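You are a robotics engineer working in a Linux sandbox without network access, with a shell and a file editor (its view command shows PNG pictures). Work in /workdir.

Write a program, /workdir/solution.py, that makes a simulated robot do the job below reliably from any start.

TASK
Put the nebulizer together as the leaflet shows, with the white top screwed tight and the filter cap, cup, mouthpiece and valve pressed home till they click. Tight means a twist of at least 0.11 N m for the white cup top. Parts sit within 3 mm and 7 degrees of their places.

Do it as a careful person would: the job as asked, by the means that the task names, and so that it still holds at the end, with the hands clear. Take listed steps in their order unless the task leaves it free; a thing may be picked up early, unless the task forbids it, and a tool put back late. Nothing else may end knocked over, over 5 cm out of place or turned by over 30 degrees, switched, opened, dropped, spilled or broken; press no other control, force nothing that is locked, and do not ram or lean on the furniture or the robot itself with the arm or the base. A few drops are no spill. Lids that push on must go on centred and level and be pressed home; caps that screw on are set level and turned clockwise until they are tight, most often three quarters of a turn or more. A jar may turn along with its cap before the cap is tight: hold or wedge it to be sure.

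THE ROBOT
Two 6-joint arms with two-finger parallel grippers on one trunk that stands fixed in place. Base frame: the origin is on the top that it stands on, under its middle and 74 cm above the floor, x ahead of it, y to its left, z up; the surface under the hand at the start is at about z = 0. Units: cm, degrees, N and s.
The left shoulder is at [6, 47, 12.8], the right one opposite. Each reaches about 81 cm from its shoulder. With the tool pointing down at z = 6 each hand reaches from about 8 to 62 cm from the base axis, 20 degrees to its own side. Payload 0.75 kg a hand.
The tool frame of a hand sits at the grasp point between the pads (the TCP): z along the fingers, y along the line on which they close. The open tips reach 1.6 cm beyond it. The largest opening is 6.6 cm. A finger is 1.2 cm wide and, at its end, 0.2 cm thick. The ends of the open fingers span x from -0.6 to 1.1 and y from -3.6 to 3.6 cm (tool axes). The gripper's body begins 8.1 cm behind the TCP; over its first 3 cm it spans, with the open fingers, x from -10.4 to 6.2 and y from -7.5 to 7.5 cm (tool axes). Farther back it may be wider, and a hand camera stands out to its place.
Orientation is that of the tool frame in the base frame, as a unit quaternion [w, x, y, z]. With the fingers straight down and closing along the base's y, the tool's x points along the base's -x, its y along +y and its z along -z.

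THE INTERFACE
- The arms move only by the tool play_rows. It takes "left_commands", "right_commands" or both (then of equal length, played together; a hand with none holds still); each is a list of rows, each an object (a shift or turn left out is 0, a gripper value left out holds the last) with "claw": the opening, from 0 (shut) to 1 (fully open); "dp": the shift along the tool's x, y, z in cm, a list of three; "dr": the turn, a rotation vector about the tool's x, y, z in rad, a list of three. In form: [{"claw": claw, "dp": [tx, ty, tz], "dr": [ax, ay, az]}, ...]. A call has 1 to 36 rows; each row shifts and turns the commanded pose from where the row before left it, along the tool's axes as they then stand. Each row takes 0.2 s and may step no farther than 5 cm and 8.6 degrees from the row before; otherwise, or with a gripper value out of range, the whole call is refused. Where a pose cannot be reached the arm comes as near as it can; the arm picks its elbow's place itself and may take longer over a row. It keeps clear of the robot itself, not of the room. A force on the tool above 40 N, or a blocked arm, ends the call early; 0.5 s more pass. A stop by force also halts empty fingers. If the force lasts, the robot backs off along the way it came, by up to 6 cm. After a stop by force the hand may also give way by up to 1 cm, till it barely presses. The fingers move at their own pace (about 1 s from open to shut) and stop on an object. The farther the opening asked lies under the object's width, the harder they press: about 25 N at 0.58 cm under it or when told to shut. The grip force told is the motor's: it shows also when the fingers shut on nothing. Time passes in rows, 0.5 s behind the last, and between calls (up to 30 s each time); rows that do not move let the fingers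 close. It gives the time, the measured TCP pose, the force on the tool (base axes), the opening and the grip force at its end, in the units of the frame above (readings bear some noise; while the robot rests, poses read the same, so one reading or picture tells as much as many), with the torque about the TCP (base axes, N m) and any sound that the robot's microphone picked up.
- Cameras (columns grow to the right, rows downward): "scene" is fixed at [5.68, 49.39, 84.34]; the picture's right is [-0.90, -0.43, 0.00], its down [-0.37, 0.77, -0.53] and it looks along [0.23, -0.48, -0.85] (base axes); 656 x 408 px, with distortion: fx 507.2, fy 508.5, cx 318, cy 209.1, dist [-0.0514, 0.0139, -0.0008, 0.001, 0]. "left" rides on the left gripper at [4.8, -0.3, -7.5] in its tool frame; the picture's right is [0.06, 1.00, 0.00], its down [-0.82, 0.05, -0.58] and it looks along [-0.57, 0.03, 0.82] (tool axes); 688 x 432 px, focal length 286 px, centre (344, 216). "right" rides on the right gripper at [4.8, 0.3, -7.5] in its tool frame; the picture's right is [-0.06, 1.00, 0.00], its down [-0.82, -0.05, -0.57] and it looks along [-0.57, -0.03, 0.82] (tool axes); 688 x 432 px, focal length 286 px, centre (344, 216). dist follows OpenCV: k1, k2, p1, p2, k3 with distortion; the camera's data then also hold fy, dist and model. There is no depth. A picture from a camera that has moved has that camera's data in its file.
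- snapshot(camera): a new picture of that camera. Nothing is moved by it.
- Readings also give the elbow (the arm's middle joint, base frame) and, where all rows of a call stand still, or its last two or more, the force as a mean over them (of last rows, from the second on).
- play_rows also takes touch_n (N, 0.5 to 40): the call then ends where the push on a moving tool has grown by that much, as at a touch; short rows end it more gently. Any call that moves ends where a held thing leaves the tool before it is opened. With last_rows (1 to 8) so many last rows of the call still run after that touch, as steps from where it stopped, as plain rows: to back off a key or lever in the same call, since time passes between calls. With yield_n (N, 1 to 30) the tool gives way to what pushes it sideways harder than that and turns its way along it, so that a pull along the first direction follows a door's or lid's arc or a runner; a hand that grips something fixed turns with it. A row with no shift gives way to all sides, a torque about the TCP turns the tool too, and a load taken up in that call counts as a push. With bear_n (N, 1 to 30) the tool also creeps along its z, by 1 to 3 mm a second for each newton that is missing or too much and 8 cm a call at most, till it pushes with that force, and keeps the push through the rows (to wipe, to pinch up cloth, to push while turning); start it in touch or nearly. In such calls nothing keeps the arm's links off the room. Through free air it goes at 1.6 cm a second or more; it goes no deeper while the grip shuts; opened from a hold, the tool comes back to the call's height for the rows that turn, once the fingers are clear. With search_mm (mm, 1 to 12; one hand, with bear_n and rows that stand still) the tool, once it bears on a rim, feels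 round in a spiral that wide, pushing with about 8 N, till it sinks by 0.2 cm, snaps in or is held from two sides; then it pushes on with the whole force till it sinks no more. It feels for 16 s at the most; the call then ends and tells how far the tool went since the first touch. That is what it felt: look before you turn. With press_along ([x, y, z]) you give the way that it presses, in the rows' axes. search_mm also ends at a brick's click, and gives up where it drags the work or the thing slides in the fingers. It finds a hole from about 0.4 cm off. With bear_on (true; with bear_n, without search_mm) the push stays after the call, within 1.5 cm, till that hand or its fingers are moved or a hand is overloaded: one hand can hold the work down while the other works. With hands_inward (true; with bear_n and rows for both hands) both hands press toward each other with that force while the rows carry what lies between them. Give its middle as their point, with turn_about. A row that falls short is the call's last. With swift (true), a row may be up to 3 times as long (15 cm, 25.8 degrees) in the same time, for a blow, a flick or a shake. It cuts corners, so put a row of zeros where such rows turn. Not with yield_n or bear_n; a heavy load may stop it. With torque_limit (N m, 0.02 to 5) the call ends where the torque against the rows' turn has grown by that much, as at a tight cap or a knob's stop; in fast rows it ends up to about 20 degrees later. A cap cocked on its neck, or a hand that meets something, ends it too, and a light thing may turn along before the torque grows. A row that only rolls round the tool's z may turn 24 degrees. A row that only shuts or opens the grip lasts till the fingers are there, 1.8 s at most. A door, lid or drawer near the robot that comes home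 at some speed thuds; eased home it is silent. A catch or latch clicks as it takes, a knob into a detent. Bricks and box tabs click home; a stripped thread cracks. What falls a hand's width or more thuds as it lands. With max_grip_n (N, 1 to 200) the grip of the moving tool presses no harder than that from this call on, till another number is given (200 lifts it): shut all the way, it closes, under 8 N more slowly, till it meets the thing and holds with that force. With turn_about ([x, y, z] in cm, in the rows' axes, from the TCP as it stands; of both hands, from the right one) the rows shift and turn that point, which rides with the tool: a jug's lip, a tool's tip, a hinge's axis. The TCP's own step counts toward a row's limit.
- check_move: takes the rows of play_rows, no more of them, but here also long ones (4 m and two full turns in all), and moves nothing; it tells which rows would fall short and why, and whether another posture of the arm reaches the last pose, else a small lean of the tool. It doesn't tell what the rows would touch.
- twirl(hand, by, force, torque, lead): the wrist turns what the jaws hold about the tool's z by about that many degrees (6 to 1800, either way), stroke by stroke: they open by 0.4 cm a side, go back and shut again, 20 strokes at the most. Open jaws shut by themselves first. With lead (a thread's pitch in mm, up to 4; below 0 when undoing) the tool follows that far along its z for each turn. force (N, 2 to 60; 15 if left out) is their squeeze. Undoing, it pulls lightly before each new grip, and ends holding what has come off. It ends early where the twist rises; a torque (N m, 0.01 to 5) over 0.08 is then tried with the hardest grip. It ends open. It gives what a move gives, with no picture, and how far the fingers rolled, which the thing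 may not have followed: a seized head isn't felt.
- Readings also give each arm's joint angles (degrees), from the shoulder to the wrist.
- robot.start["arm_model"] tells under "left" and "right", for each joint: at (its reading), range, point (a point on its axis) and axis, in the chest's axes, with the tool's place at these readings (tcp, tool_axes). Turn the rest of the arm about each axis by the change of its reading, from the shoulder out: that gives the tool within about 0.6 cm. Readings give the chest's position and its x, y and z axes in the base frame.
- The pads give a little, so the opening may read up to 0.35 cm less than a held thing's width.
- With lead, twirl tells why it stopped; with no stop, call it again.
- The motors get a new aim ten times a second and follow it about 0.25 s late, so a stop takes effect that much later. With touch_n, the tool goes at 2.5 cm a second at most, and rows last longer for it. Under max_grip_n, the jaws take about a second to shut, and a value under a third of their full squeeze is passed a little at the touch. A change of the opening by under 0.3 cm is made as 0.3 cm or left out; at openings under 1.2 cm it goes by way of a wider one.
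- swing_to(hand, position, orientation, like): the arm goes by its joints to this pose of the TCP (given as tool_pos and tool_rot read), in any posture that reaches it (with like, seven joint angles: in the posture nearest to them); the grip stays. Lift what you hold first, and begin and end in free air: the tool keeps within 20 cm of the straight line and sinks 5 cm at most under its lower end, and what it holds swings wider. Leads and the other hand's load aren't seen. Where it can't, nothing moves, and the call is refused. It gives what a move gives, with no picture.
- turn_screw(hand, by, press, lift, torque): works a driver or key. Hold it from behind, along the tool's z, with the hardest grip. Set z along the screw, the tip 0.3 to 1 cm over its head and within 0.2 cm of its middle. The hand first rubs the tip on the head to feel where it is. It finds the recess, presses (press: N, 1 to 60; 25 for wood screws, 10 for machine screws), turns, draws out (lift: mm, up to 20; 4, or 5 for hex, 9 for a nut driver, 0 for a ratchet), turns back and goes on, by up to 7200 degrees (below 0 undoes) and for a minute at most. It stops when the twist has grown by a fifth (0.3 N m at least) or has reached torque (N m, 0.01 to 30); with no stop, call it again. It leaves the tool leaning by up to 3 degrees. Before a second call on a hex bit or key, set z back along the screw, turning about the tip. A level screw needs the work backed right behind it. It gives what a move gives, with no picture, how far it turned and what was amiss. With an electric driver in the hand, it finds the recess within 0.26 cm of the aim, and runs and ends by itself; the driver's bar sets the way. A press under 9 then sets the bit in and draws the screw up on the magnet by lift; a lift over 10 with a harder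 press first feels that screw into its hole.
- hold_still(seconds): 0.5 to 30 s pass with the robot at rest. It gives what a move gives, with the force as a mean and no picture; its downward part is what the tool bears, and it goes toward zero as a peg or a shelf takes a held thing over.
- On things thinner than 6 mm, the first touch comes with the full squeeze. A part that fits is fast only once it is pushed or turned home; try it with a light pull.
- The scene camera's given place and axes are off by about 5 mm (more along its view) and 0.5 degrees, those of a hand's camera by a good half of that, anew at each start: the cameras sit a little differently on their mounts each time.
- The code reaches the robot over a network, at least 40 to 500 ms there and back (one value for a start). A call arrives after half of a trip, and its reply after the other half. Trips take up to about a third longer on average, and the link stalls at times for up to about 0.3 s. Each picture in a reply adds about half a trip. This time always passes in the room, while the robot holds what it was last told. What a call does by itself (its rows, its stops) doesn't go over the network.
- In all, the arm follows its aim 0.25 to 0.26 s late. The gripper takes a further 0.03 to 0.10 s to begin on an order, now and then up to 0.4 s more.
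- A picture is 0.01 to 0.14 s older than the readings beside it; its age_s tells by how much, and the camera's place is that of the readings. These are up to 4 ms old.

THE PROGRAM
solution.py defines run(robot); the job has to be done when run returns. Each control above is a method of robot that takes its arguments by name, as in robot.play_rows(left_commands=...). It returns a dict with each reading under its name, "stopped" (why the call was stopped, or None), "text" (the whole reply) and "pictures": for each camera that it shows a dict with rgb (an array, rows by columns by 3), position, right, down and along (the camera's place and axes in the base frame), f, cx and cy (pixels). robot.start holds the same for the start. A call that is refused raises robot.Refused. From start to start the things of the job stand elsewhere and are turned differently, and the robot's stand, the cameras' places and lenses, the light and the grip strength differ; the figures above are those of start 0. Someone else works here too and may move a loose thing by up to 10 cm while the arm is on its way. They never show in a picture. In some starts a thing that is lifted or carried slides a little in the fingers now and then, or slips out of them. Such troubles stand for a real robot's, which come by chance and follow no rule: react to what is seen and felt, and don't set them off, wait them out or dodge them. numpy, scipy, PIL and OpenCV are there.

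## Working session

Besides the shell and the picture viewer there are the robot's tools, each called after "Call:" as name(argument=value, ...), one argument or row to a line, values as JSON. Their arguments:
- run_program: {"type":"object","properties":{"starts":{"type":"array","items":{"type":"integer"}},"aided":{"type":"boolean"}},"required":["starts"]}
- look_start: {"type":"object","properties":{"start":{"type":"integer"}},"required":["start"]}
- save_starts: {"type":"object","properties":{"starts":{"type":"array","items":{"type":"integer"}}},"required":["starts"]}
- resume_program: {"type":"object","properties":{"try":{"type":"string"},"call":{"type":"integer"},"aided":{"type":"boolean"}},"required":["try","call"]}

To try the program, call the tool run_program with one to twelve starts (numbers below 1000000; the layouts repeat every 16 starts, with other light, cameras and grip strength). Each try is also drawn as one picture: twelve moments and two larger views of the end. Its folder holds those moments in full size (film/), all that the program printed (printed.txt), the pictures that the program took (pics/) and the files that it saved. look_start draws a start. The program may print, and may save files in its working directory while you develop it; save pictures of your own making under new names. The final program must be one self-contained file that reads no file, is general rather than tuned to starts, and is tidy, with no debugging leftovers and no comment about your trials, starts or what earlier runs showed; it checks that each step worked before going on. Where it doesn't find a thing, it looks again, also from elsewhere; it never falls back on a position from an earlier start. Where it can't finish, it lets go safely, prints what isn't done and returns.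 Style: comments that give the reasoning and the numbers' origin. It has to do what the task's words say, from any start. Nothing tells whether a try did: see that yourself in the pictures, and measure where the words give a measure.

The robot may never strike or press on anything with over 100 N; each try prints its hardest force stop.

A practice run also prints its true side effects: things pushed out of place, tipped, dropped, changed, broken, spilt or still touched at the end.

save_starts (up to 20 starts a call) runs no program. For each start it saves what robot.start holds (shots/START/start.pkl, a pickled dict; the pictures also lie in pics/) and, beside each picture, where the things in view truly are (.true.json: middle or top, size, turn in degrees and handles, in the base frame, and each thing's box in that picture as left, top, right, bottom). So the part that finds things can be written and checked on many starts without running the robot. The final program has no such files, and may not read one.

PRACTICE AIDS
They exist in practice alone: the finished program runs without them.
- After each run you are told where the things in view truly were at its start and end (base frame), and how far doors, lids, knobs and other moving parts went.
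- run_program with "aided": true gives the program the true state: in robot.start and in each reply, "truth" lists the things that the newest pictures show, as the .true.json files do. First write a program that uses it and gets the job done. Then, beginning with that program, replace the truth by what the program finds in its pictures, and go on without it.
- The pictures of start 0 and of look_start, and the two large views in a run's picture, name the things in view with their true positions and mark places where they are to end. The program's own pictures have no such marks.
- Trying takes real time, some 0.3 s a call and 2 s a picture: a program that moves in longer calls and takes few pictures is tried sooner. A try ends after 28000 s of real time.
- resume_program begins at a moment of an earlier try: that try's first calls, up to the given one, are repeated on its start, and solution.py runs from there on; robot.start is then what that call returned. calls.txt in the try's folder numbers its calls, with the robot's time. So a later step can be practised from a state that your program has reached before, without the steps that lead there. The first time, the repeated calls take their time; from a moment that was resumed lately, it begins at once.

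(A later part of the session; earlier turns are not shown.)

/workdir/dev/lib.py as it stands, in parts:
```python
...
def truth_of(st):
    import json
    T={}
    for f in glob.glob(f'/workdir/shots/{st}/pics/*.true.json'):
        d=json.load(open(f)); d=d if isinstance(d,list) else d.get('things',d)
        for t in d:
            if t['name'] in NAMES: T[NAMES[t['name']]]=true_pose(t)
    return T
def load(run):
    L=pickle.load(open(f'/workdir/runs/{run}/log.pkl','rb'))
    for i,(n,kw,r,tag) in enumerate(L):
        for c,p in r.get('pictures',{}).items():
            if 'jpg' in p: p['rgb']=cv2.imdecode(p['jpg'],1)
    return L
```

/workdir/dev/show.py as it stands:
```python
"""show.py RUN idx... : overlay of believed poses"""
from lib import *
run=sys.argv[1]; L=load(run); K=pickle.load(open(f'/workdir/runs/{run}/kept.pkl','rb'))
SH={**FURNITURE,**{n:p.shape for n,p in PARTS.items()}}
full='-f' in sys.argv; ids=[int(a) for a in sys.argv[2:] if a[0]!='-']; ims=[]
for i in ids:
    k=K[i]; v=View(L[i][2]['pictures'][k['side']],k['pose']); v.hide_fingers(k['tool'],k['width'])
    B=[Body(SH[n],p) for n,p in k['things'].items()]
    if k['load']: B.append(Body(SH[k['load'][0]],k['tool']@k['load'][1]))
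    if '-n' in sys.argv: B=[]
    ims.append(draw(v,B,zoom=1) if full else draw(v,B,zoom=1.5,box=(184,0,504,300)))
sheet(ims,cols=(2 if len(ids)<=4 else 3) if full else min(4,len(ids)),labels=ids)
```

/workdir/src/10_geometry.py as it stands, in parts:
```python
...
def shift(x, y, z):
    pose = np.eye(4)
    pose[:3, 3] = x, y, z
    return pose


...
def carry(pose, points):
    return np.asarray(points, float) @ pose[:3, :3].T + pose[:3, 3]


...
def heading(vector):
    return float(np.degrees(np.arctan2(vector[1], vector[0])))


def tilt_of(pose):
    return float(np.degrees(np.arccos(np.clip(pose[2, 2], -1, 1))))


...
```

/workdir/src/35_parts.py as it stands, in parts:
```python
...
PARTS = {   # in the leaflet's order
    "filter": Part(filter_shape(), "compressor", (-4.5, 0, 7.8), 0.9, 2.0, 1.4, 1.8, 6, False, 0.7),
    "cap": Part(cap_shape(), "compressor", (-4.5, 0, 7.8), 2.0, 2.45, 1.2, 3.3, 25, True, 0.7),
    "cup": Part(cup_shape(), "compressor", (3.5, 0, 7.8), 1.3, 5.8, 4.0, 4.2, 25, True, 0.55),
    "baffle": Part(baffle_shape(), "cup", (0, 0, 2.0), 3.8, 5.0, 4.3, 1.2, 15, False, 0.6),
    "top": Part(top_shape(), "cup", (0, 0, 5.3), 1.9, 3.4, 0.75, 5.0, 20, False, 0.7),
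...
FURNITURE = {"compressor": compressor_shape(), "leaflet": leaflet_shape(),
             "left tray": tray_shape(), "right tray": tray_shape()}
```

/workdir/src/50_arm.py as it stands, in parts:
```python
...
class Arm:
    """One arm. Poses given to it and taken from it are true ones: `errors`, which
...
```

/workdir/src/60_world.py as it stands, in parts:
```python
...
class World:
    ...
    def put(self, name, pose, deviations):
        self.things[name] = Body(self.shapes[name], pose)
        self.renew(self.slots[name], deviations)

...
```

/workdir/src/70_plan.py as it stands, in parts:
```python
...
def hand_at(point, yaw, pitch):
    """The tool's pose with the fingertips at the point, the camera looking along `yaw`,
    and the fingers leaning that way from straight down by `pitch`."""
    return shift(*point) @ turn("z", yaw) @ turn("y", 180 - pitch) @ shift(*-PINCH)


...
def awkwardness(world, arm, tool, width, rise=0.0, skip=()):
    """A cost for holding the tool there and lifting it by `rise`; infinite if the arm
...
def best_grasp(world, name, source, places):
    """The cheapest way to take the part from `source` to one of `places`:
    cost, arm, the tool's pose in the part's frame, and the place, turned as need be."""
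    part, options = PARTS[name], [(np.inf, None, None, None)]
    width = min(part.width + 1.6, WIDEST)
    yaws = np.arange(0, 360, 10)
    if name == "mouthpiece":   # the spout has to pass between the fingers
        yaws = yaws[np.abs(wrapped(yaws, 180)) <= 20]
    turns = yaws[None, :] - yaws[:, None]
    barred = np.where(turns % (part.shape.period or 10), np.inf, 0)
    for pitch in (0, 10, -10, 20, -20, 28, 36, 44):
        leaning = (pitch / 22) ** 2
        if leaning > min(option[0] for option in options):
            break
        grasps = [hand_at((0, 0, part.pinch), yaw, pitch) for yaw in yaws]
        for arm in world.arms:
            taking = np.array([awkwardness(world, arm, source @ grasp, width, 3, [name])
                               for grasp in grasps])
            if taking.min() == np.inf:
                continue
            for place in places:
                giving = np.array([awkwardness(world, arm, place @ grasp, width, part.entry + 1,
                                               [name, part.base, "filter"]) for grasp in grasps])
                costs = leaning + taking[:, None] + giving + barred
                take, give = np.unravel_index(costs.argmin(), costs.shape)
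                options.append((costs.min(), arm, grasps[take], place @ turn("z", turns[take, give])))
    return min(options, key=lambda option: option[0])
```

```bash
cd /workdir && sed -n '/screw/,$p' runs/008_start11/printed.txt | grep -v "   look" | sed -e "s/'tilt': 0, //; s/'centre': //; s/'foot_top_z': //" | cut -c1-175 | head -96
```

```text
[243] screw left 0
[253]    miss [ 0.05  0.04 -0.11  0.12  0.12 -0.04]
[253]    EST top [30.74  2.5  13.05] yaw -28.0 tilt 0.2 rel [ 3.53  0.   13.04] ('TRUE', {[30.7, 2.1, 14.8], 'yaw': -105.0, [13.1, 16.5]})
[253]    EST compressor [27.4   3.6   0.01] yaw -18.1 tilt 0.1 rel [0. 0. 0.] ('TRUE', {[27.4, 3.2, 4.6], 'yaw': -19.0, [0.0, 9.1]})
[255]    turn 0 1 t6 -0.025 lag [ 0.12  1.1  -0.3   0.11  0.15 -0.11] [0.03 0.09 0.02] [-2.1, 4.8, 0.2] [ 0.08  0.09  0.23 -0.08 -0.35 -0.06] 4.77
[256]    turn 0 2 t6 -0.054 lag [ 0.14  1.14 -0.41  0.26  0.23 -0.49] [-0.3  -0.09  0.07] [-7.9, 15.0, -6.0] [ 0.1  -0.02  0.2  -0.46 -0.38  0.33] 4.77
[257]    turn 0 3 t6 -0.025 lag [ 0.11  1.11 -0.22  0.18  0.21 -0.36] [-0.28 -0.08  0.04] [-7.4, 13.2, -4.0] [ 0.03 -0.    0.26 -0.33 -0.23  0.17] 4.77
[258]    turn 0 4 t6 -0.050 lag [ 0.11  1.04  0.22  0.13 -0.06 -0.37] [0.23 0.25 0.03] [2.4, -4.1, 4.6] [-0.03  0.06  0.05 -0.06 -0.02  0.18] 4.77
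[259]    turn 0 5 t6 -0.014 lag [ 0.1   1.14 -0.31  0.18 -0.01 -0.6 ] [-0.15  0.    0.02] [-7.8, 14.5, -4.4] [ 0.02  0.04  0.05 -0.22 -0.24  0.4 ] 4.77
[260]    turn 0 6 t6 -0.028 lag [ 0.07  0.97 -0.28  0.14  0.24 -0.02] [-0.24 -0.27  0.05] [-6.8, 11.7, -4.9] [-0.02 -0.03  0.07 -0.2  -0.11 -0.22] 4.77
[261]    turn 0 7 t6 -0.076 lag [ 0.01  0.98  0.09  0.28 -0.06 -0.27] [0.39 0.25 0.05] [6.4, -10.8, 12.5] [-0.03  0.02 -0.11  0.   -0.22 -0.02] 4.77
[262]    turn 0 8 t6 -0.058 lag [-0.07  0.8   0.34  0.05  0.03 -0.55] [-0.19 -0.33  0.08] [1.3, -3.0, 3.6] [-0.02  0.02 -0.11  0.01  0.12  0.38] 4.77
[266]    EST top [30.75  2.51 13.04] yaw -28.1 tilt 0.4 rel [ 3.51 -0.01 13.03] ('TRUE', {[30.7, 2.1, 14.8], 'yaw': 134.0, [13.1, 16.5]})
[266]    EST compressor [27.43  3.61  0.01] yaw -18.1 tilt 0.1 rel [0. 0. 0.] ('TRUE', {[27.4, 3.3, 4.6], 'yaw': -19.0, [0.0, 9.1]})
[270]    miss [ 0.02 -0.01 -0.01 -0.05 -0.01 -0.03]
[270]    EST top [30.76  2.52 13.05] yaw -28.0 tilt 0.5 rel [ 3.51 -0.   13.04] ('TRUE', {[30.7, 2.1, 14.8], 'yaw': 134.0, [13.1, 16.5]})
[270]    EST compressor [27.43  3.61  0.01] yaw -18.1 tilt 0.1 rel [0. 0. 0.] ('TRUE', {[27.4, 3.3, 4.6], 'yaw': -19.0, [0.0, 9.1]})
[272]    turn 1 1 t6 -0.030 lag [ 0.16  0.07 -0.44  0.19  0.11 -0.4 ] [-0.35 -0.12  0.05] [-8.8, 17.3, -7.9] [ 0.02  0.1  -0.09  0.2   0.07  0.26] 4.76
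[273]    turn 1 2 t6 -0.033 lag [ 0.14  0.72 -0.26  0.17 -0.41 -0.15] [-0.2  -0.21  0.05] [-10.6, 18.5, -0.8] [ 0.03  0.04 -0.1   0.15  0.06 -0.01] 4.76
[274]    turn 1 3 t6 -0.055 lag [ 0.22  0.62 -0.27 -0.01 -0.29 -0.12] [-0.03 -0.1   0.06] [-8.8, 16.1, -1.4] [ 0.06  0.01 -0.11 -0.04  0.16  0.04] 4.76
[275]    turn 1 4 t6 -0.071 lag [ 0.05  0.32  0.11  0.04 -0.32 -0.41] [-0.01  0.31  0.06] [-2.0, 3.6, 1.0] [ 0.02  0.01 -0.11  0.14 -0.14  0.17] 4.76
[276]    turn 1 5 t6 -0.056 lag [ 0.09 -0.18  0.44  0.22 -0.3  -0.19] [0.31 0.05 0.04] [8.1, -12.7, 7.1] [ 0.02 -0.01 -0.15  0.09 -0.03 -0.01] 4.76
[277]    turn 1 6 t6 -0.087 lag [ 0.1  -0.98  0.62  0.16 -0.47 -0.21] [0.12 0.04 0.08] [7.8, -13.3, 4.4] [ 0.02 -0.02 -0.14  0.12  0.05  0.02] 4.76
[278]    turn 1 7 t6 -0.083 lag [ 0.11 -0.67  0.12  0.12 -0.   -0.4 ] [0.28 0.27 0.06] [11.0, -16.0, 4.0] [ 0.    0.   -0.14 -0.14 -0.05  0.22] 4.76
[279]    turn 1 8 t6 -0.042 lag [ 0.11 -0.78  0.31  0.01  0.3   0.12] [-0.24 -0.2   0.06] [7.0, -14.1, 0.8] [ 0.01  0.   -0.15 -0.01 -0.03 -0.31] 4.76
[283]    EST top [30.8   2.54 12.93] yaw -27.9 tilt 0.5 rel [ 3.5  -0.01 12.92] ('TRUE', {[30.8, 2.2, 14.7], 'yaw': 14.0, [13.0, 16.4]})
[283]    EST compressor [27.48  3.64  0.01] yaw -18.0 tilt 0.1 rel [0. 0. 0.] ('TRUE', {[27.5, 3.3, 4.6], 'yaw': -19.0, [0.0, 9.1]})
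[287]    miss [-0.02  0.01 -0.09  0.04  0.    0.15]
[287]    EST top [30.79  2.55 12.95] yaw -27.9 tilt 0.7 rel [ 3.51 -0.   12.94] ('TRUE', {[30.8, 2.2, 14.7], 'yaw': 14.0, [13.0, 16.4]})
[287]    EST compressor [27.47  3.64  0.01] yaw -18.0 tilt 0.1 rel [0. 0. 0.] ('TRUE', {[27.5, 3.3, 4.6], 'yaw': -19.0, [0.0, 9.1]})
[289]    turn 2 1 t6 -0.024 lag [ 0.06  0.65 -0.15 -0.13 -0.18 -0.4 ] [-0.47 -0.1   0.05] [-8.8, 16.3, -2.9] [-0.07  0.05 -0.09  0.34  0.17  0.16] 4.77
[290]    turn 2 2 t6 -0.060 lag [ 0.06  0.51 -0.14  0.11 -0.22 -0.44] [0.21 0.03 0.05] [-2.8, 2.9, 0.3] [-0.01  0.02 -0.14  0.12 -0.06  0.2 ] 4.77
[291]    turn 2 3 t6 -0.085 lag [ 0.07  0.62 -0.14  0.27 -0.23 -0.49] [0.24 0.12 0.07] [-1.5, 6.1, -0.6] [ 0.    0.03 -0.13  0.28  0.02  0.26] 4.77
[292]    turn 2 4 t6 -0.042 lag [ 0.12 -0.11  0.32  0.19 -0.29 -0.44] [0.37 0.15 0.02] [7.9, -12.6, 5.7] [ 0.01  0.04 -0.14  0.11  0.02  0.26] 4.77
[293]    turn 2 5 t6 -0.060 lag [ 0.13 -0.45  0.34  0.13 -0.21 -0.56] [-0.15 -0.07  0.07] [3.9, -5.6, -0.1] [ 0.02  0.   -0.16  0.01  0.03  0.39] 4.77
[294]    turn 2 6 t6 -0.058 lag [ 0.09 -0.93  0.52  0.04 -0.42 -0.46] [-0.09  0.06  0.06] [6.5, -10.2, 0.1] [ 0.   -0.   -0.15  0.13  0.04  0.25] 4.77
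[295]    turn 2 7 t6 -0.032 lag [ 0.09 -0.87  0.38  0.23 -0.21 -0.43] [0.28 0.25 0.01] [10.8, -16.3, 4.1] [ 0.03 -0.01 -0.18  0.04 -0.07  0.22] 4.77
[296]    turn 2 8 t6 -0.088 lag [ 0.12 -0.65  0.    0.19  0.09 -0.53] [0.33 0.33 0.06] [10.8, -18.3, 5.2] [ 0.02  0.02 -0.19 -0.11 -0.1   0.34] 4.77
[300]    EST top [30.83  2.48 12.82] yaw -28.2 tilt 0.3 rel [ 3.5  -0.01 12.81] ('TRUE', {[30.8, 2.1, 14.6], 'yaw': -106.0, [12.9, 16.3]})
[300]    EST compressor [27.52  3.59  0.01] yaw -18.3 tilt 0.1 rel [0. 0. 0.] ('TRUE', {[27.5, 3.2, 4.6], 'yaw': -19.0, [0.0, 9.1]})
[304]    miss [ 0.08 -0.02  0.09  0.34 -0.12  0.19]
[304]    EST top [30.83  2.49 12.84] yaw -28.2 tilt 0.4 rel [ 3.5  -0.   12.83] ('TRUE', {[30.8, 2.1, 14.6], 'yaw': -106.0, [12.9, 16.3]})
[304]    EST compressor [27.51  3.59  0.  ] yaw -18.3 tilt 0.1 rel [0. 0. 0.] ('TRUE', {[27.5, 3.2, 4.6], 'yaw': -19.0, [0.0, 9.1]})
[306]    turn 3 1 t6 -0.068 lag [ 0.09 -0.2  -0.54  0.29  0.16 -0.46] [-0.25 -0.3   0.09] [-5.1, 10.1, -8.3] [-0.01  0.09 -0.1   0.21 -0.05  0.25] 4.76
[307]    turn 3 2 t6 -0.086 lag [ 0.13  0.51 -0.05  0.26 -0.37 -0.53] [-0.35 -0.24  0.11] [-9.2, 16.7, -3.5] [ 0.01  0.12 -0.15  0.56  0.19  0.36] 4.76
[308]    turn 3 3 t6 -0.014 lag [ 0.08 -0.39  0.17  0.28 -0.36 -0.62] [ 0.34  0.26 -0.01] [10.4, -15.0, 6.4] [-0.03  0.1  -0.15  0.29  0.01  0.4 ] 4.76
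[309]    turn 3 4 t6 -0.093 lag [ 0.05 -0.03 -0.57  0.3  -0.27 -0.41] [0.1  0.24 0.08] [-4.8, 8.7, -4.5] [-0.04  0.08 -0.15  0.22 -0.04  0.16] 4.76
[310]    turn 3 5 t6 -0.109 lag [ 0.07  0.09 -0.28  0.19 -0.41 -0.37] [-0.34 -0.15  0.13] [-10.6, 18.5, -8.2] [-0.03  0.02 -0.15  0.18  0.05  0.14] 4.76
[311]    turn 3 6 t6 -0.055 lag [ 0.03 -0.69  0.23  0.21 -0.21 -0.27] [0.24 0.12 0.04] [9.1, -16.0, 3.0] [-0.05  0.01 -0.14  0.06 -0.04  0.  ] 4.76
[312]    turn 3 7 t6 -0.063 lag [-0.05 -0.73  0.2   0.23 -0.18 -0.42] [-0.08 -0.08  0.07] [7.7, -13.3, 2.7] [-0.06 -0.   -0.15  0.05 -0.07  0.13] 4.76
[313]    turn 3 8 t6 -0.044 lag [-0.16 -0.69  0.12  0.07 -0.1  -0.35] [-0.35 -0.24  0.07] [-4.3, 3.8, -1.7] [-0.08 -0.01 -0.17 -0.05  0.06  0.09] 4.76
[317]    EST top [30.79  2.54 12.72] yaw -28.4 tilt 0.6 rel [ 3.49 -0.02 12.71] ('TRUE', {[30.8, 2.2, 14.5], 'yaw': 134.0, [12.8, 16.2]})
[317]    EST compressor [27.49  3.66  0.01] yaw -18.4 tilt 0.1 rel [0. 0. 0.] ('TRUE', {[27.5, 3.3, 4.6], 'yaw': -19.0, [0.0, 9.1]})
[321]    miss [-0.03 -0.08  0.33 -0.12  0.02  0.1 ]
[321]    EST top [30.79  2.54 12.75] yaw -28.4 tilt 0.7 rel [ 3.5  -0.01 12.74] ('TRUE', {[30.8, 2.2, 14.5], 'yaw': 134.0, [12.8, 16.2]})
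[321]    EST compressor [27.48  3.65  0.  ] yaw -18.4 tilt 0.1 rel [0. 0. 0.] ('TRUE', {[27.5, 3.3, 4.6], 'yaw': -19.0, [0.0, 9.1]})
[323]    turn 4 1 t6 -0.012 lag [ 0.09  0.07  0.38  0.02 -0.28 -0.14] [ 0.12 -0.08  0.01] [1.9, -4.0, 0.4] [ 0.02  0.02  0.13 -0.24  0.01  0.02] 4.77
[324]    turn 4 2 t6 -0.032 lag [ 0.04  1.01 -0.3  -0.02 -0.18 -0.23] [0.04 0.   0.03] [-7.6, 15.0, -0.6] [-0.01 -0.    0.14 -0.14 -0.22 -0.02] 4.77
[325]    turn 4 3 t6 -0.066 lag [ 0.1   0.91 -0.12  0.16 -0.41 -0.34] [0.3  0.07 0.05] [-5.5, 11.2, -0.5] [ 0.   -0.    0.13 -0.11 -0.07  0.15] 4.77
[326]    turn 4 4 t6 -0.056 lag [ 0.11  0.97  0.47  0.12 -0.35 -0.1 ] [ 0.18 -0.05  0.05] [2.1, -3.1, 4.3] [-0.   -0.    0.12 -0.18 -0.07 -0.1 ] 4.77
[327]    turn 4 5 t6 -0.028 lag [ 0.13  0.93  0.5  -0.08 -0.41 -0.4 ] [-0.32  0.06  0.04] [0.6, 1.8, 3.3] [-0.    0.01  0.09 -0.14  0.    0.23] 4.77
[328]    turn 4 6 t6 -0.055 lag [ 0.02  0.94  0.47  0.09 -0.34 -0.44] [0.36 0.28 0.03] [7.4, -11.2, 11.6] [ 0.01  0.01  0.06 -0.02 -0.29  0.16] 4.77
[329]    turn 4 7 t6 -0.068 lag [ 0.01  0.97  0.42  0.16 -0.27 -0.15] [-0.1  -0.18  0.08] [1.2, -2.6, 6.1] [ 0.02 -0.    0.06 -0.19 -0.12 -0.03] 4.77
[330]    turn 4 8 t6 -0.048 lag [ 0.06  0.93  0.44  0.3  -0.23 -0.28] [ 0.23 -0.03  0.04] [3.5, -6.7, 9.5] [ 0.03 -0.02  0.02 -0.13 -0.26  0.04] 4.77
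[334]    EST top [30.8   2.51 12.63] yaw -28.4 tilt 0.6 rel [ 3.5  -0.02 12.62] ('TRUE', {[30.8, 2.1, 14.4], 'yaw': 13.0, [12.7, 16.1]})
[334]    EST compressor [27.5   3.64  0.01] yaw -18.5 tilt 0.1 rel [0. 0. 0.] ('TRUE', {[27.5, 3.3, 4.6], 'yaw': -19.0, [0.0, 9.1]})
[338]    miss [-0.02 -0.03 -0.    0.04  0.   -0.05]
[338]    EST top [30.81  2.53 12.65] yaw -28.4 tilt 0.7 rel [ 3.5  -0.01 12.64] ('TRUE', {[30.8, 2.1, 14.4], 'yaw': 13.0, [12.7, 16.1]})
[338]    EST compressor [27.5   3.64  0.  ] yaw -18.5 tilt 0.1 rel [0. 0. 0.] ('TRUE', {[27.5, 3.3, 4.6], 'yaw': -19.0, [0.0, 9.1]})
[340]    turn 5 1 t6 -0.068 lag [ 0.02  1.06 -0.69  0.01  0.33 -0.62] [0.06 0.16 0.06] [-5.1, 9.0, 0.6] [-0.07  0.08 -0.01  0.08 -0.14  0.34] 4.77
[341]    turn 5 2 t6 -0.012 lag [-0.05  0.9  -0.42  0.18  0.03 -0.28] [0.2  0.07 0.  ] [-0.6, 0.7, 0.3] [-0.05  0.09 -0.02  0.18  0.07  0.07] 4.77
[342]    turn 5 3 t6 -0.093 lag [ 0.1   0.9  -0.43  0.16 -0.32 -0.32] [0.35 0.2  0.07] [-2.7, 6.4, 0.3] [-0.02  0.05 -0.04  0.05  0.01  0.12] 4.77
[343]    turn 5 4 t6 -0.052 lag [ 0.11  0.87 -0.36  0.21 -0.19 -0.33] [-0.11 -0.09  0.06] [-3.9, 8.3, -0.3] [ 0.03 -0.   -0.04 -0.08 -0.12  0.14] 4.77
[344]    turn 5 5 t6 -0.032 lag [ 0.14  0.77  0.13  0.17 -0.17 -0.37] [0.38 0.14 0.01] [6.0, -9.2, 7.4] [ 0.05 -0.01 -0.06 -0.04 -0.05  0.21] 4.77
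[345]    turn 5 6 t6 -0.027 lag [ 0.2   0.35  0.23  0.05 -0.04 -0.24] [0.14 0.02 0.02] [6.0, -9.2, 5.4] [ 0.06  0.   -0.06 -0.25 -0.02  0.14] 4.77
[346]    turn 5 7 t6 -0.023 lag [ 0.14  0.55  0.19  0.06  0.33 -0.43] [-0.47 -0.21  0.05] [0.8, 1.6, 0.5] [ 0.07  0.08 -0.08  0.04 -0.21  0.27] 4.77
[347]    turn 5 8 t6 -0.044 lag [ 0.17  0.67  0.12  0.3   0.21 -0.2 ] [ 0.   -0.15  0.05] [1.3, -0.3, -0.2] [ 0.08  0.08 -0.11 -0.02 -0.18  0.07] 4.77
[351]    EST top [30.86  2.52 12.52] yaw -28.5 tilt 0.5 rel [ 3.5  -0.02 12.51] ('TRUE', {[30.9, 2.1, 14.3], 'yaw': -107.0, [12.6, 16.0]})
[351]    EST compressor [27.56  3.65  0.  ] yaw -18.5 tilt 0.1 rel [0. 0. 0.] ('TRUE', {[27.5, 3.3, 4.6], 'yaw': -19.0, [0.0, 9.1]})
[355]    miss [-0.04  0.11  0.07  0.02 -0.09  0.11]
[355]    EST top [30.86  2.53 12.53] yaw -28.4 tilt 0.6 rel [ 3.5  -0.01 12.53] ('TRUE', {[30.9, 2.1, 14.3], 'yaw': -107.0, [12.6, 16.0]})
[355]    EST compressor [27.55  3.65  0.  ] yaw -18.5 tilt 0.1 rel [0. 0. 0.] ('TRUE', {[27.5, 3.3, 4.6], 'yaw': -19.0, [0.0, 9.1]})
[357]    turn 6 1 t6 -0.037 lag [ 0.11  1.12 -0.67  0.41  0.3  -0.28] [-0.29 -0.31  0.06] [-7.5, 15.7, -8.2] [ 0.03  0.14  0.06  0.08 -0.25  0.09] 4.76
[358]    turn 6 2 t6 -0.051 lag [ 0.16  0.73  0.02  0.27 -0.31 -0.57] [0.38 0.12 0.03] [0.4, -1.0, 2.1] [0.05 0.1  0.05 0.29 0.03 0.43] 4.76
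[359]    turn 6 3 t6 -0.073 lag [ 0.1   0.82  0.38  0.35 -0.55 -0.31] [0.44 0.12 0.05] [4.8, -7.2, 9.8] [ 0.01  0.12  0.01  0.26 -0.08  0.11] 4.76
[360]    turn 6 4 t6 -0.043 lag [ 0.09  0.86  0.45  0.3  -0.62 -0.44] [0.43 0.11 0.02] [3.6, -4.6, 7.2] [-0.01  0.1   0.03  0.23 -0.04  0.23] 4.76
[361]    turn 6 5 t6 -0.048 lag [ 0.07  0.83  0.46  0.34 -0.52 -0.43] [0.5  0.17 0.02] [5.4, -7.4, 11.8] [ 0.    0.07 -0.02  0.21 -0.1   0.2 ] 4.76
[362]    turn 6 6 t6 -0.134 lag [ 0.1   0.6   0.54  0.29 -0.62 -0.58] [ 0.15 -0.07  0.13] [1.3, -2.1, 2.9] [ 0.01  0.08 -0.02  0.23 -0.04  0.38] 4.76
[363]    turn 6 7 t6 -0.241 lag [ 0.17  0.2   0.17  0.01 -0.26 -1.2 ] [0.32 0.16 0.22] [4.8, -8.8, 5.2] [-0.03  0.07 -0.03 -0.1   0.11  1.07] 4.76
[364]    turn 6 8 t6 -0.506 lag [ 0.07  0.68  0.21  0.13 -0.14 -1.98] [0.25 0.19 0.49] [4.4, -7.4, 6.0] [ 0.05  0.05 -0.05 -0.01 -0.32  1.75] 4.76
[368]    EST top [31.03  2.65 12.53] yaw -38.2 tilt 0.6 rel [ 3.55 -0.01 12.53] ('TRUE', {[31.0, 2.3, 14.2], 'yaw': 137.0, [12.5, 15.9]})
[368]    EST compressor [27.92  4.33  0.01] yaw -28.3 tilt 0.1 rel [0. 0. 0.] ('TRUE', {[27.9, 4.0, 4.6], 'yaw': -29.0, [0.0, 9.1]})
[370]    EST top [30.99  2.66 12.46] yaw -38.3 tilt 0.2 rel [ 3.51 -0.01 12.46] ('TRUE', {[31.0, 2.3, 14.2], 'yaw': 137.0, [12.5, 15.9]})
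[370] == fit mouthpiece
[370]    plan 2.06 right 20
[375]    miss [ 0.03 -0.02  0.09  0.29 -0.19 -0.02]
```

```bash
cd /workdir && python3 dev/show.py 008_start11 365 374 376 378 && python3 - <<'E'
import sys; sys.path.insert(0,'dev')
from lib import *
L=load('008_start11'); print(L[364][2]['text']); print(L[364][2].keys())
for i in range(371,379): print(i,L[i][0],L[i][2].get('right_width'),L[i][2].get('right_force'))
E
```

```text
clock: 574.7
left_tool_pos: [30.52, 2.0, 14.88]
left_tool_rot: [0.006, 0.851, 0.525, -0.027]
left_force: [4.4, -7.4, 6.0]
left_mean force: [4.17, -7.55, 6.47]
left_torque: [0.25, 0.19, 0.49]
left_width: 4.76
left_gripper_force: 9.7
left_joint angles: [60.2, 32.1, 0.0, 58.4, 3.0, 88.8, -56.5]
left_elbow: [16.42, 28.8, 35.11]
right_tool_pos: [25.52, -47.67, 23.18]
right_tool_rot: [0.019, -0.007, 1.0, 0.005]
right_force: [8.7, 1.0, 2.9]
right_mean force: [8.33, 0.73, 3.1]
right_torque: [-0.04, -0.22, -0.04]
right_width: 6.56
right_gripper_force: 0.1
right_joint angles: [-2.6, -32.6, 0.0, 119.1, 0.7, 91.4, -3.4]
right_elbow: [-5.11, -46.49, 41.31]
left joints allow a turn about the tool's z of: [110.0, -230.0]
chest position: [0.0, 0.0, 12.8]
chest axes: [[1.0, 0.0, 0.0], [0.0, 1.0, 0.0], [0.0, 0.0, 1.0]]
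dict_keys(['stopped', 'text', 'clock', 'left_tool_pos', 'left_tool_rot', 'left_force', 'left_mean force', 'left_torque', 'left_width', 'left_gripper_force', 'left_joint angles', 'left_elbow', 'right_tool_pos', 'right_tool_rot', 'right_force', 'right_mean force', 'right_torque', 'right_width', 'right_gripper_force', 'right_joint angles', 'right_elbow', "left joints allow a turn about the tool's z of", 'chest position', 'chest axes', 'truth', 'pictures'])
371 play_rows 6.56 [8.2, 1.1, 3.0]
372 play_rows 6.56 [0.8, -0.5, 6.0]
373 play_rows 4.83 [2.4, 0.2, 5.8]
374 snapshot None None
375 play_rows 4.83 [2.0, -1.1, 6.7]
376 snapshot None None
377 play_rows 4.86 [-1.3, -2.8, 13.9]
378 snapshot None None
```

View /tmp/a.png

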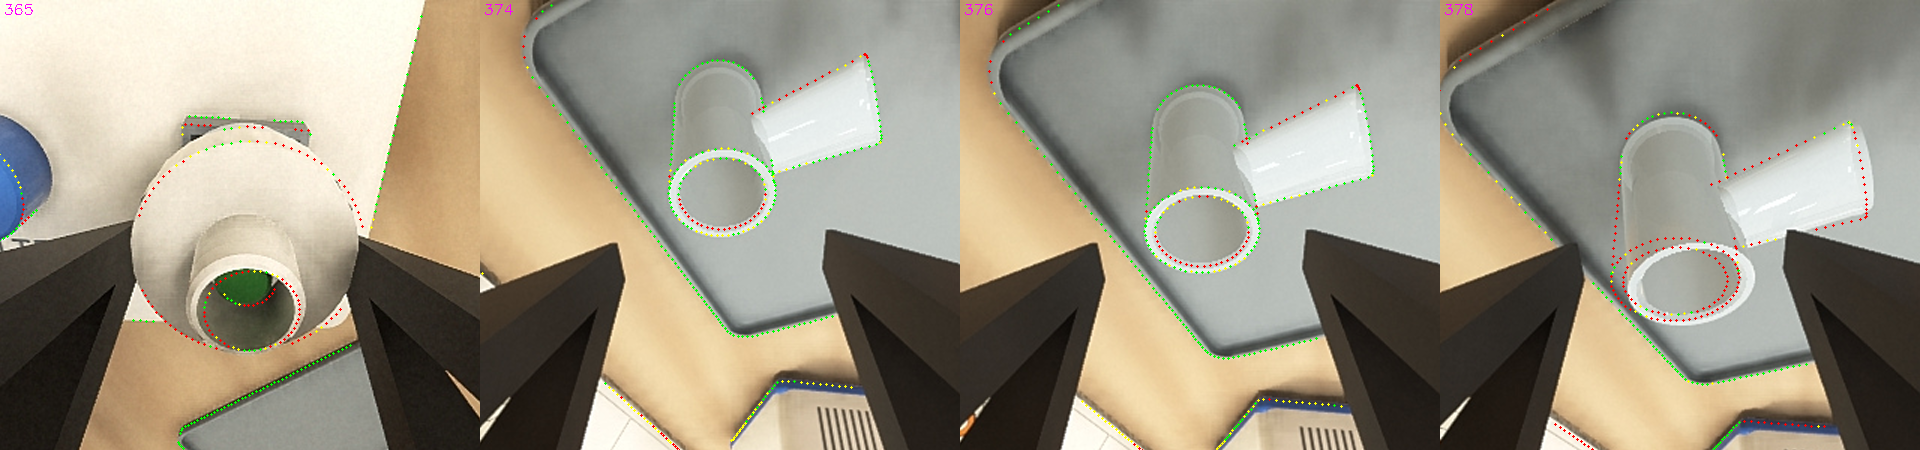

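```bash
cd /workdir && grep "look" runs/008_start3/printed.txt | grep -o "^\[[0-9]*\]\|cup=[0-9./]*" | tr '\n' ' ' | cut -c1-900; echo; grep -E "shut|track" runs/008_start11/printed.txt | grep shut; cat dev/p1.py
```

```text
[3] [5] [7] [9] [12] [14] [16] cup=0.77/0 [19] cup=0.10/0 [21] cup=0.16/1 [23] cup=0.12/1 [25] cup=0.10/1 [28] cup=0.04/0 [30] [32] [34] [36] [38] [40] [42] [46] [48] [50] [53] cup=0.19/3 [55] cup=0.21/2 [57] cup=0.18/1 [59] cup=0.18/1 [62] cup=0.20/3 [64] [66] [68] [70] [72] [74] [76] [78] [82] [84] [86] [88] [91] [93] [99] [103] [105] cup=0.06/0 [107] cup=0.18/1 [110] cup=0.04/0 

[28]    shut 1.38 5.2
[63]    shut 3.14 23.5
[119]    shut 4.01 25.3
[170]    shut 1.16 13.1
[215]    shut 4.84 17.5
from lib import *
import time
class Fake:
    def __init__(s,start): s.start=start
for st in range(16):
    rb=Fake(pickle.load(open(f'shots/{st}/start.pkl','rb'))); A=[Arm(rb,s) for s in ('left','right')]; W=World(rb,A,{**FURNITURE,**{n:p.shape for n,p in PARTS.items()}})
    for n,T in truth_of(st).items():
        if n in W.shapes: W.put(n,T,np.ones(6))
    out=[]; t0=time.time()
    for n,p in PARTS.items():
        place=W.things[p.base].pose@shift(*p.seat)
        if n=='mouthpiece': place[:3,:3]=W.things['compressor'].pose[:3,:3]
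        c,a,g,pl=best_grasp(W,n,W.things[n].pose,[place])
        out.append(f'{n[:4]} {c:4.1f}'+(f' {a.side[0]} p{180-tilt_of(g):2.0f}' if a else ' -----'))
        W.things[n].pose=place
    print(f'{st:2}',' | '.join(out),round(time.time()-t0))
```

```bash
cd /workdir && sed -i 's/yaws = yaws\[np.abs(wrapped(yaws, 180)) <= 20\]/yaws = yaws[np.abs(wrapped(yaws - 90, 180)) <= 20]/' src/70_plan.py && cat > dev/p1.py <<'E'
from lib import *
import time
class Fake:
    def __init__(s,start): s.start=start
for st in range(16):
    rb=Fake(pickle.load(open(f'shots/{st}/start.pkl','rb'))); A=[Arm(rb,s) for s in ('left','right')]; W=World(rb,A,{**FURNITURE,**{n:p.shape for n,p in PARTS.items()}})
    for n,T in truth_of(st).items():
        if n in W.shapes: W.put(n,T,np.ones(6))
    out=[]; t0=time.time()
    for n,p in PARTS.items():
        place=W.things[p.base].pose@shift(*p.seat)
        if n=='mouthpiece': place[:3,:3]=W.things['compressor'].pose[:3,:3]
        if n in ('top','mouthpiece','valve'):
            c,a,g,pl=best_grasp(W,n,W.things[n].pose,[place])
            out.append(f'{n[:4]} {c:4.1f}'+(f' {a.side[0]} p{180-tilt_of(g):2.0f}' if a else ' -----'))
        W.things[n].pose=place
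        if n in('top','valve'):
            pt=carry(place,(0,0,0.5 if n=='top' else 1.85)); a=min(A,key=lambda a:np.linalg.norm(a.shoulder-pt)); o=heading(pt-a.shoulder)
            for pitch in range(0,45,2):
                if all(awkwardness(W,a,hand_at(pt,o+y,pitch),6.6,3,PARTS)<9 for y in ((-55,0,55) if n=='top' else (0,))): break
            out.append(f'd{np.hypot(*(pt-a.shoulder)[:2]):.0f} p{pitch}')
    print(f'{st:2}',place[:2,3],round(heading(place[:,0])),' | '.join(out),round(time.time()-t0))
E
python3 dev/p1.py
```

```text
 0 [34.18  5.69] -15 top  1.7 r p20 | d50 p0 | mout  2.1 r p20 | valv  2.5 r p28 | d50 p0 2
 1 [33.49 11.21] 77 top  2.9 r p28 | d45 p0 | mout  inf ----- | valv  3.9 r p36 | d45 p0 2
 2 [35.35 -4.5 ] 104 top  0.8 r p10 | d52 p0 | mout  1.3 r p10 | valv  0.8 r p10 | d52 p4 2
 3 [35.42 -0.85] -73 top  1.1 r p10 | d55 p2 | mout  1.2 r p10 | valv  1.3 r p10 | d55 p12 2
 4 [19.71  2.94] 152 top  0.9 r p10 | d46 p6 | mout  2.0 r p10 | valv  0.9 r p10 | d46 p0 2
 5 [24.95  0.28] 50 top  0.7 r p 0 | d50 p0 | mout  0.9 r p10 | valv  0.8 r p10 | d50 p0 2
 6 [27.57 -4.32] 162 top  0.7 r p 0 | d48 p0 | mout  1.1 r p 0 | valv  0.6 r p 0 | d48 p0 2
 7 [18.8   2.06] 179 top  0.9 r p 0 | d47 p14 | mout  1.7 r p10 | valv  0.9 r p10 | d47 p0 2
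 8 [36.13  1.97] -173 top  1.6 r p20 | d54 p0 | mout  2.3 r p20 | valv  1.6 r p20 | d54 p10 2
 9 [38.91  5.75] -80 top  2.5 r p28 | d53 p0 | mout  3.6 r p28 | valv  2.8 r p28 | d53 p6 2
10 [35.87  4.31] -8 top  1.7 r p20 | d52 p0 | mout  2.1 r p20 | valv  2.3 r p20 | d52 p4 2
11 [30.83  2.32] -18 top  1.0 r p10 | d51 p0 | mout  1.3 r p10 | valv  1.5 r p20 | d51 p2 2
12 [38.03  0.55] 30 top  1.5 r p10 | d56 p10 | mout  2.1 r p20 | valv  1.6 r p20 | d56 p16 2
13 [33.58  3.23] 168 top  1.5 r p10 | d52 p0 | mout  2.4 r p20 | valv  1.6 r p20 | d52 p4 2
14 [35.93  8.85] 148 top  2.6 r p28 | d48 p0 | mout  4.3 r p36 | valv  3.8 r p36 | d48 p0 2
15 [39.15 -9.7 ] -104 top  0.6 r p 0 | d50 p0 | mout  0.8 r p 0 | valv  0.8 r p10 | d50 p0 2
```

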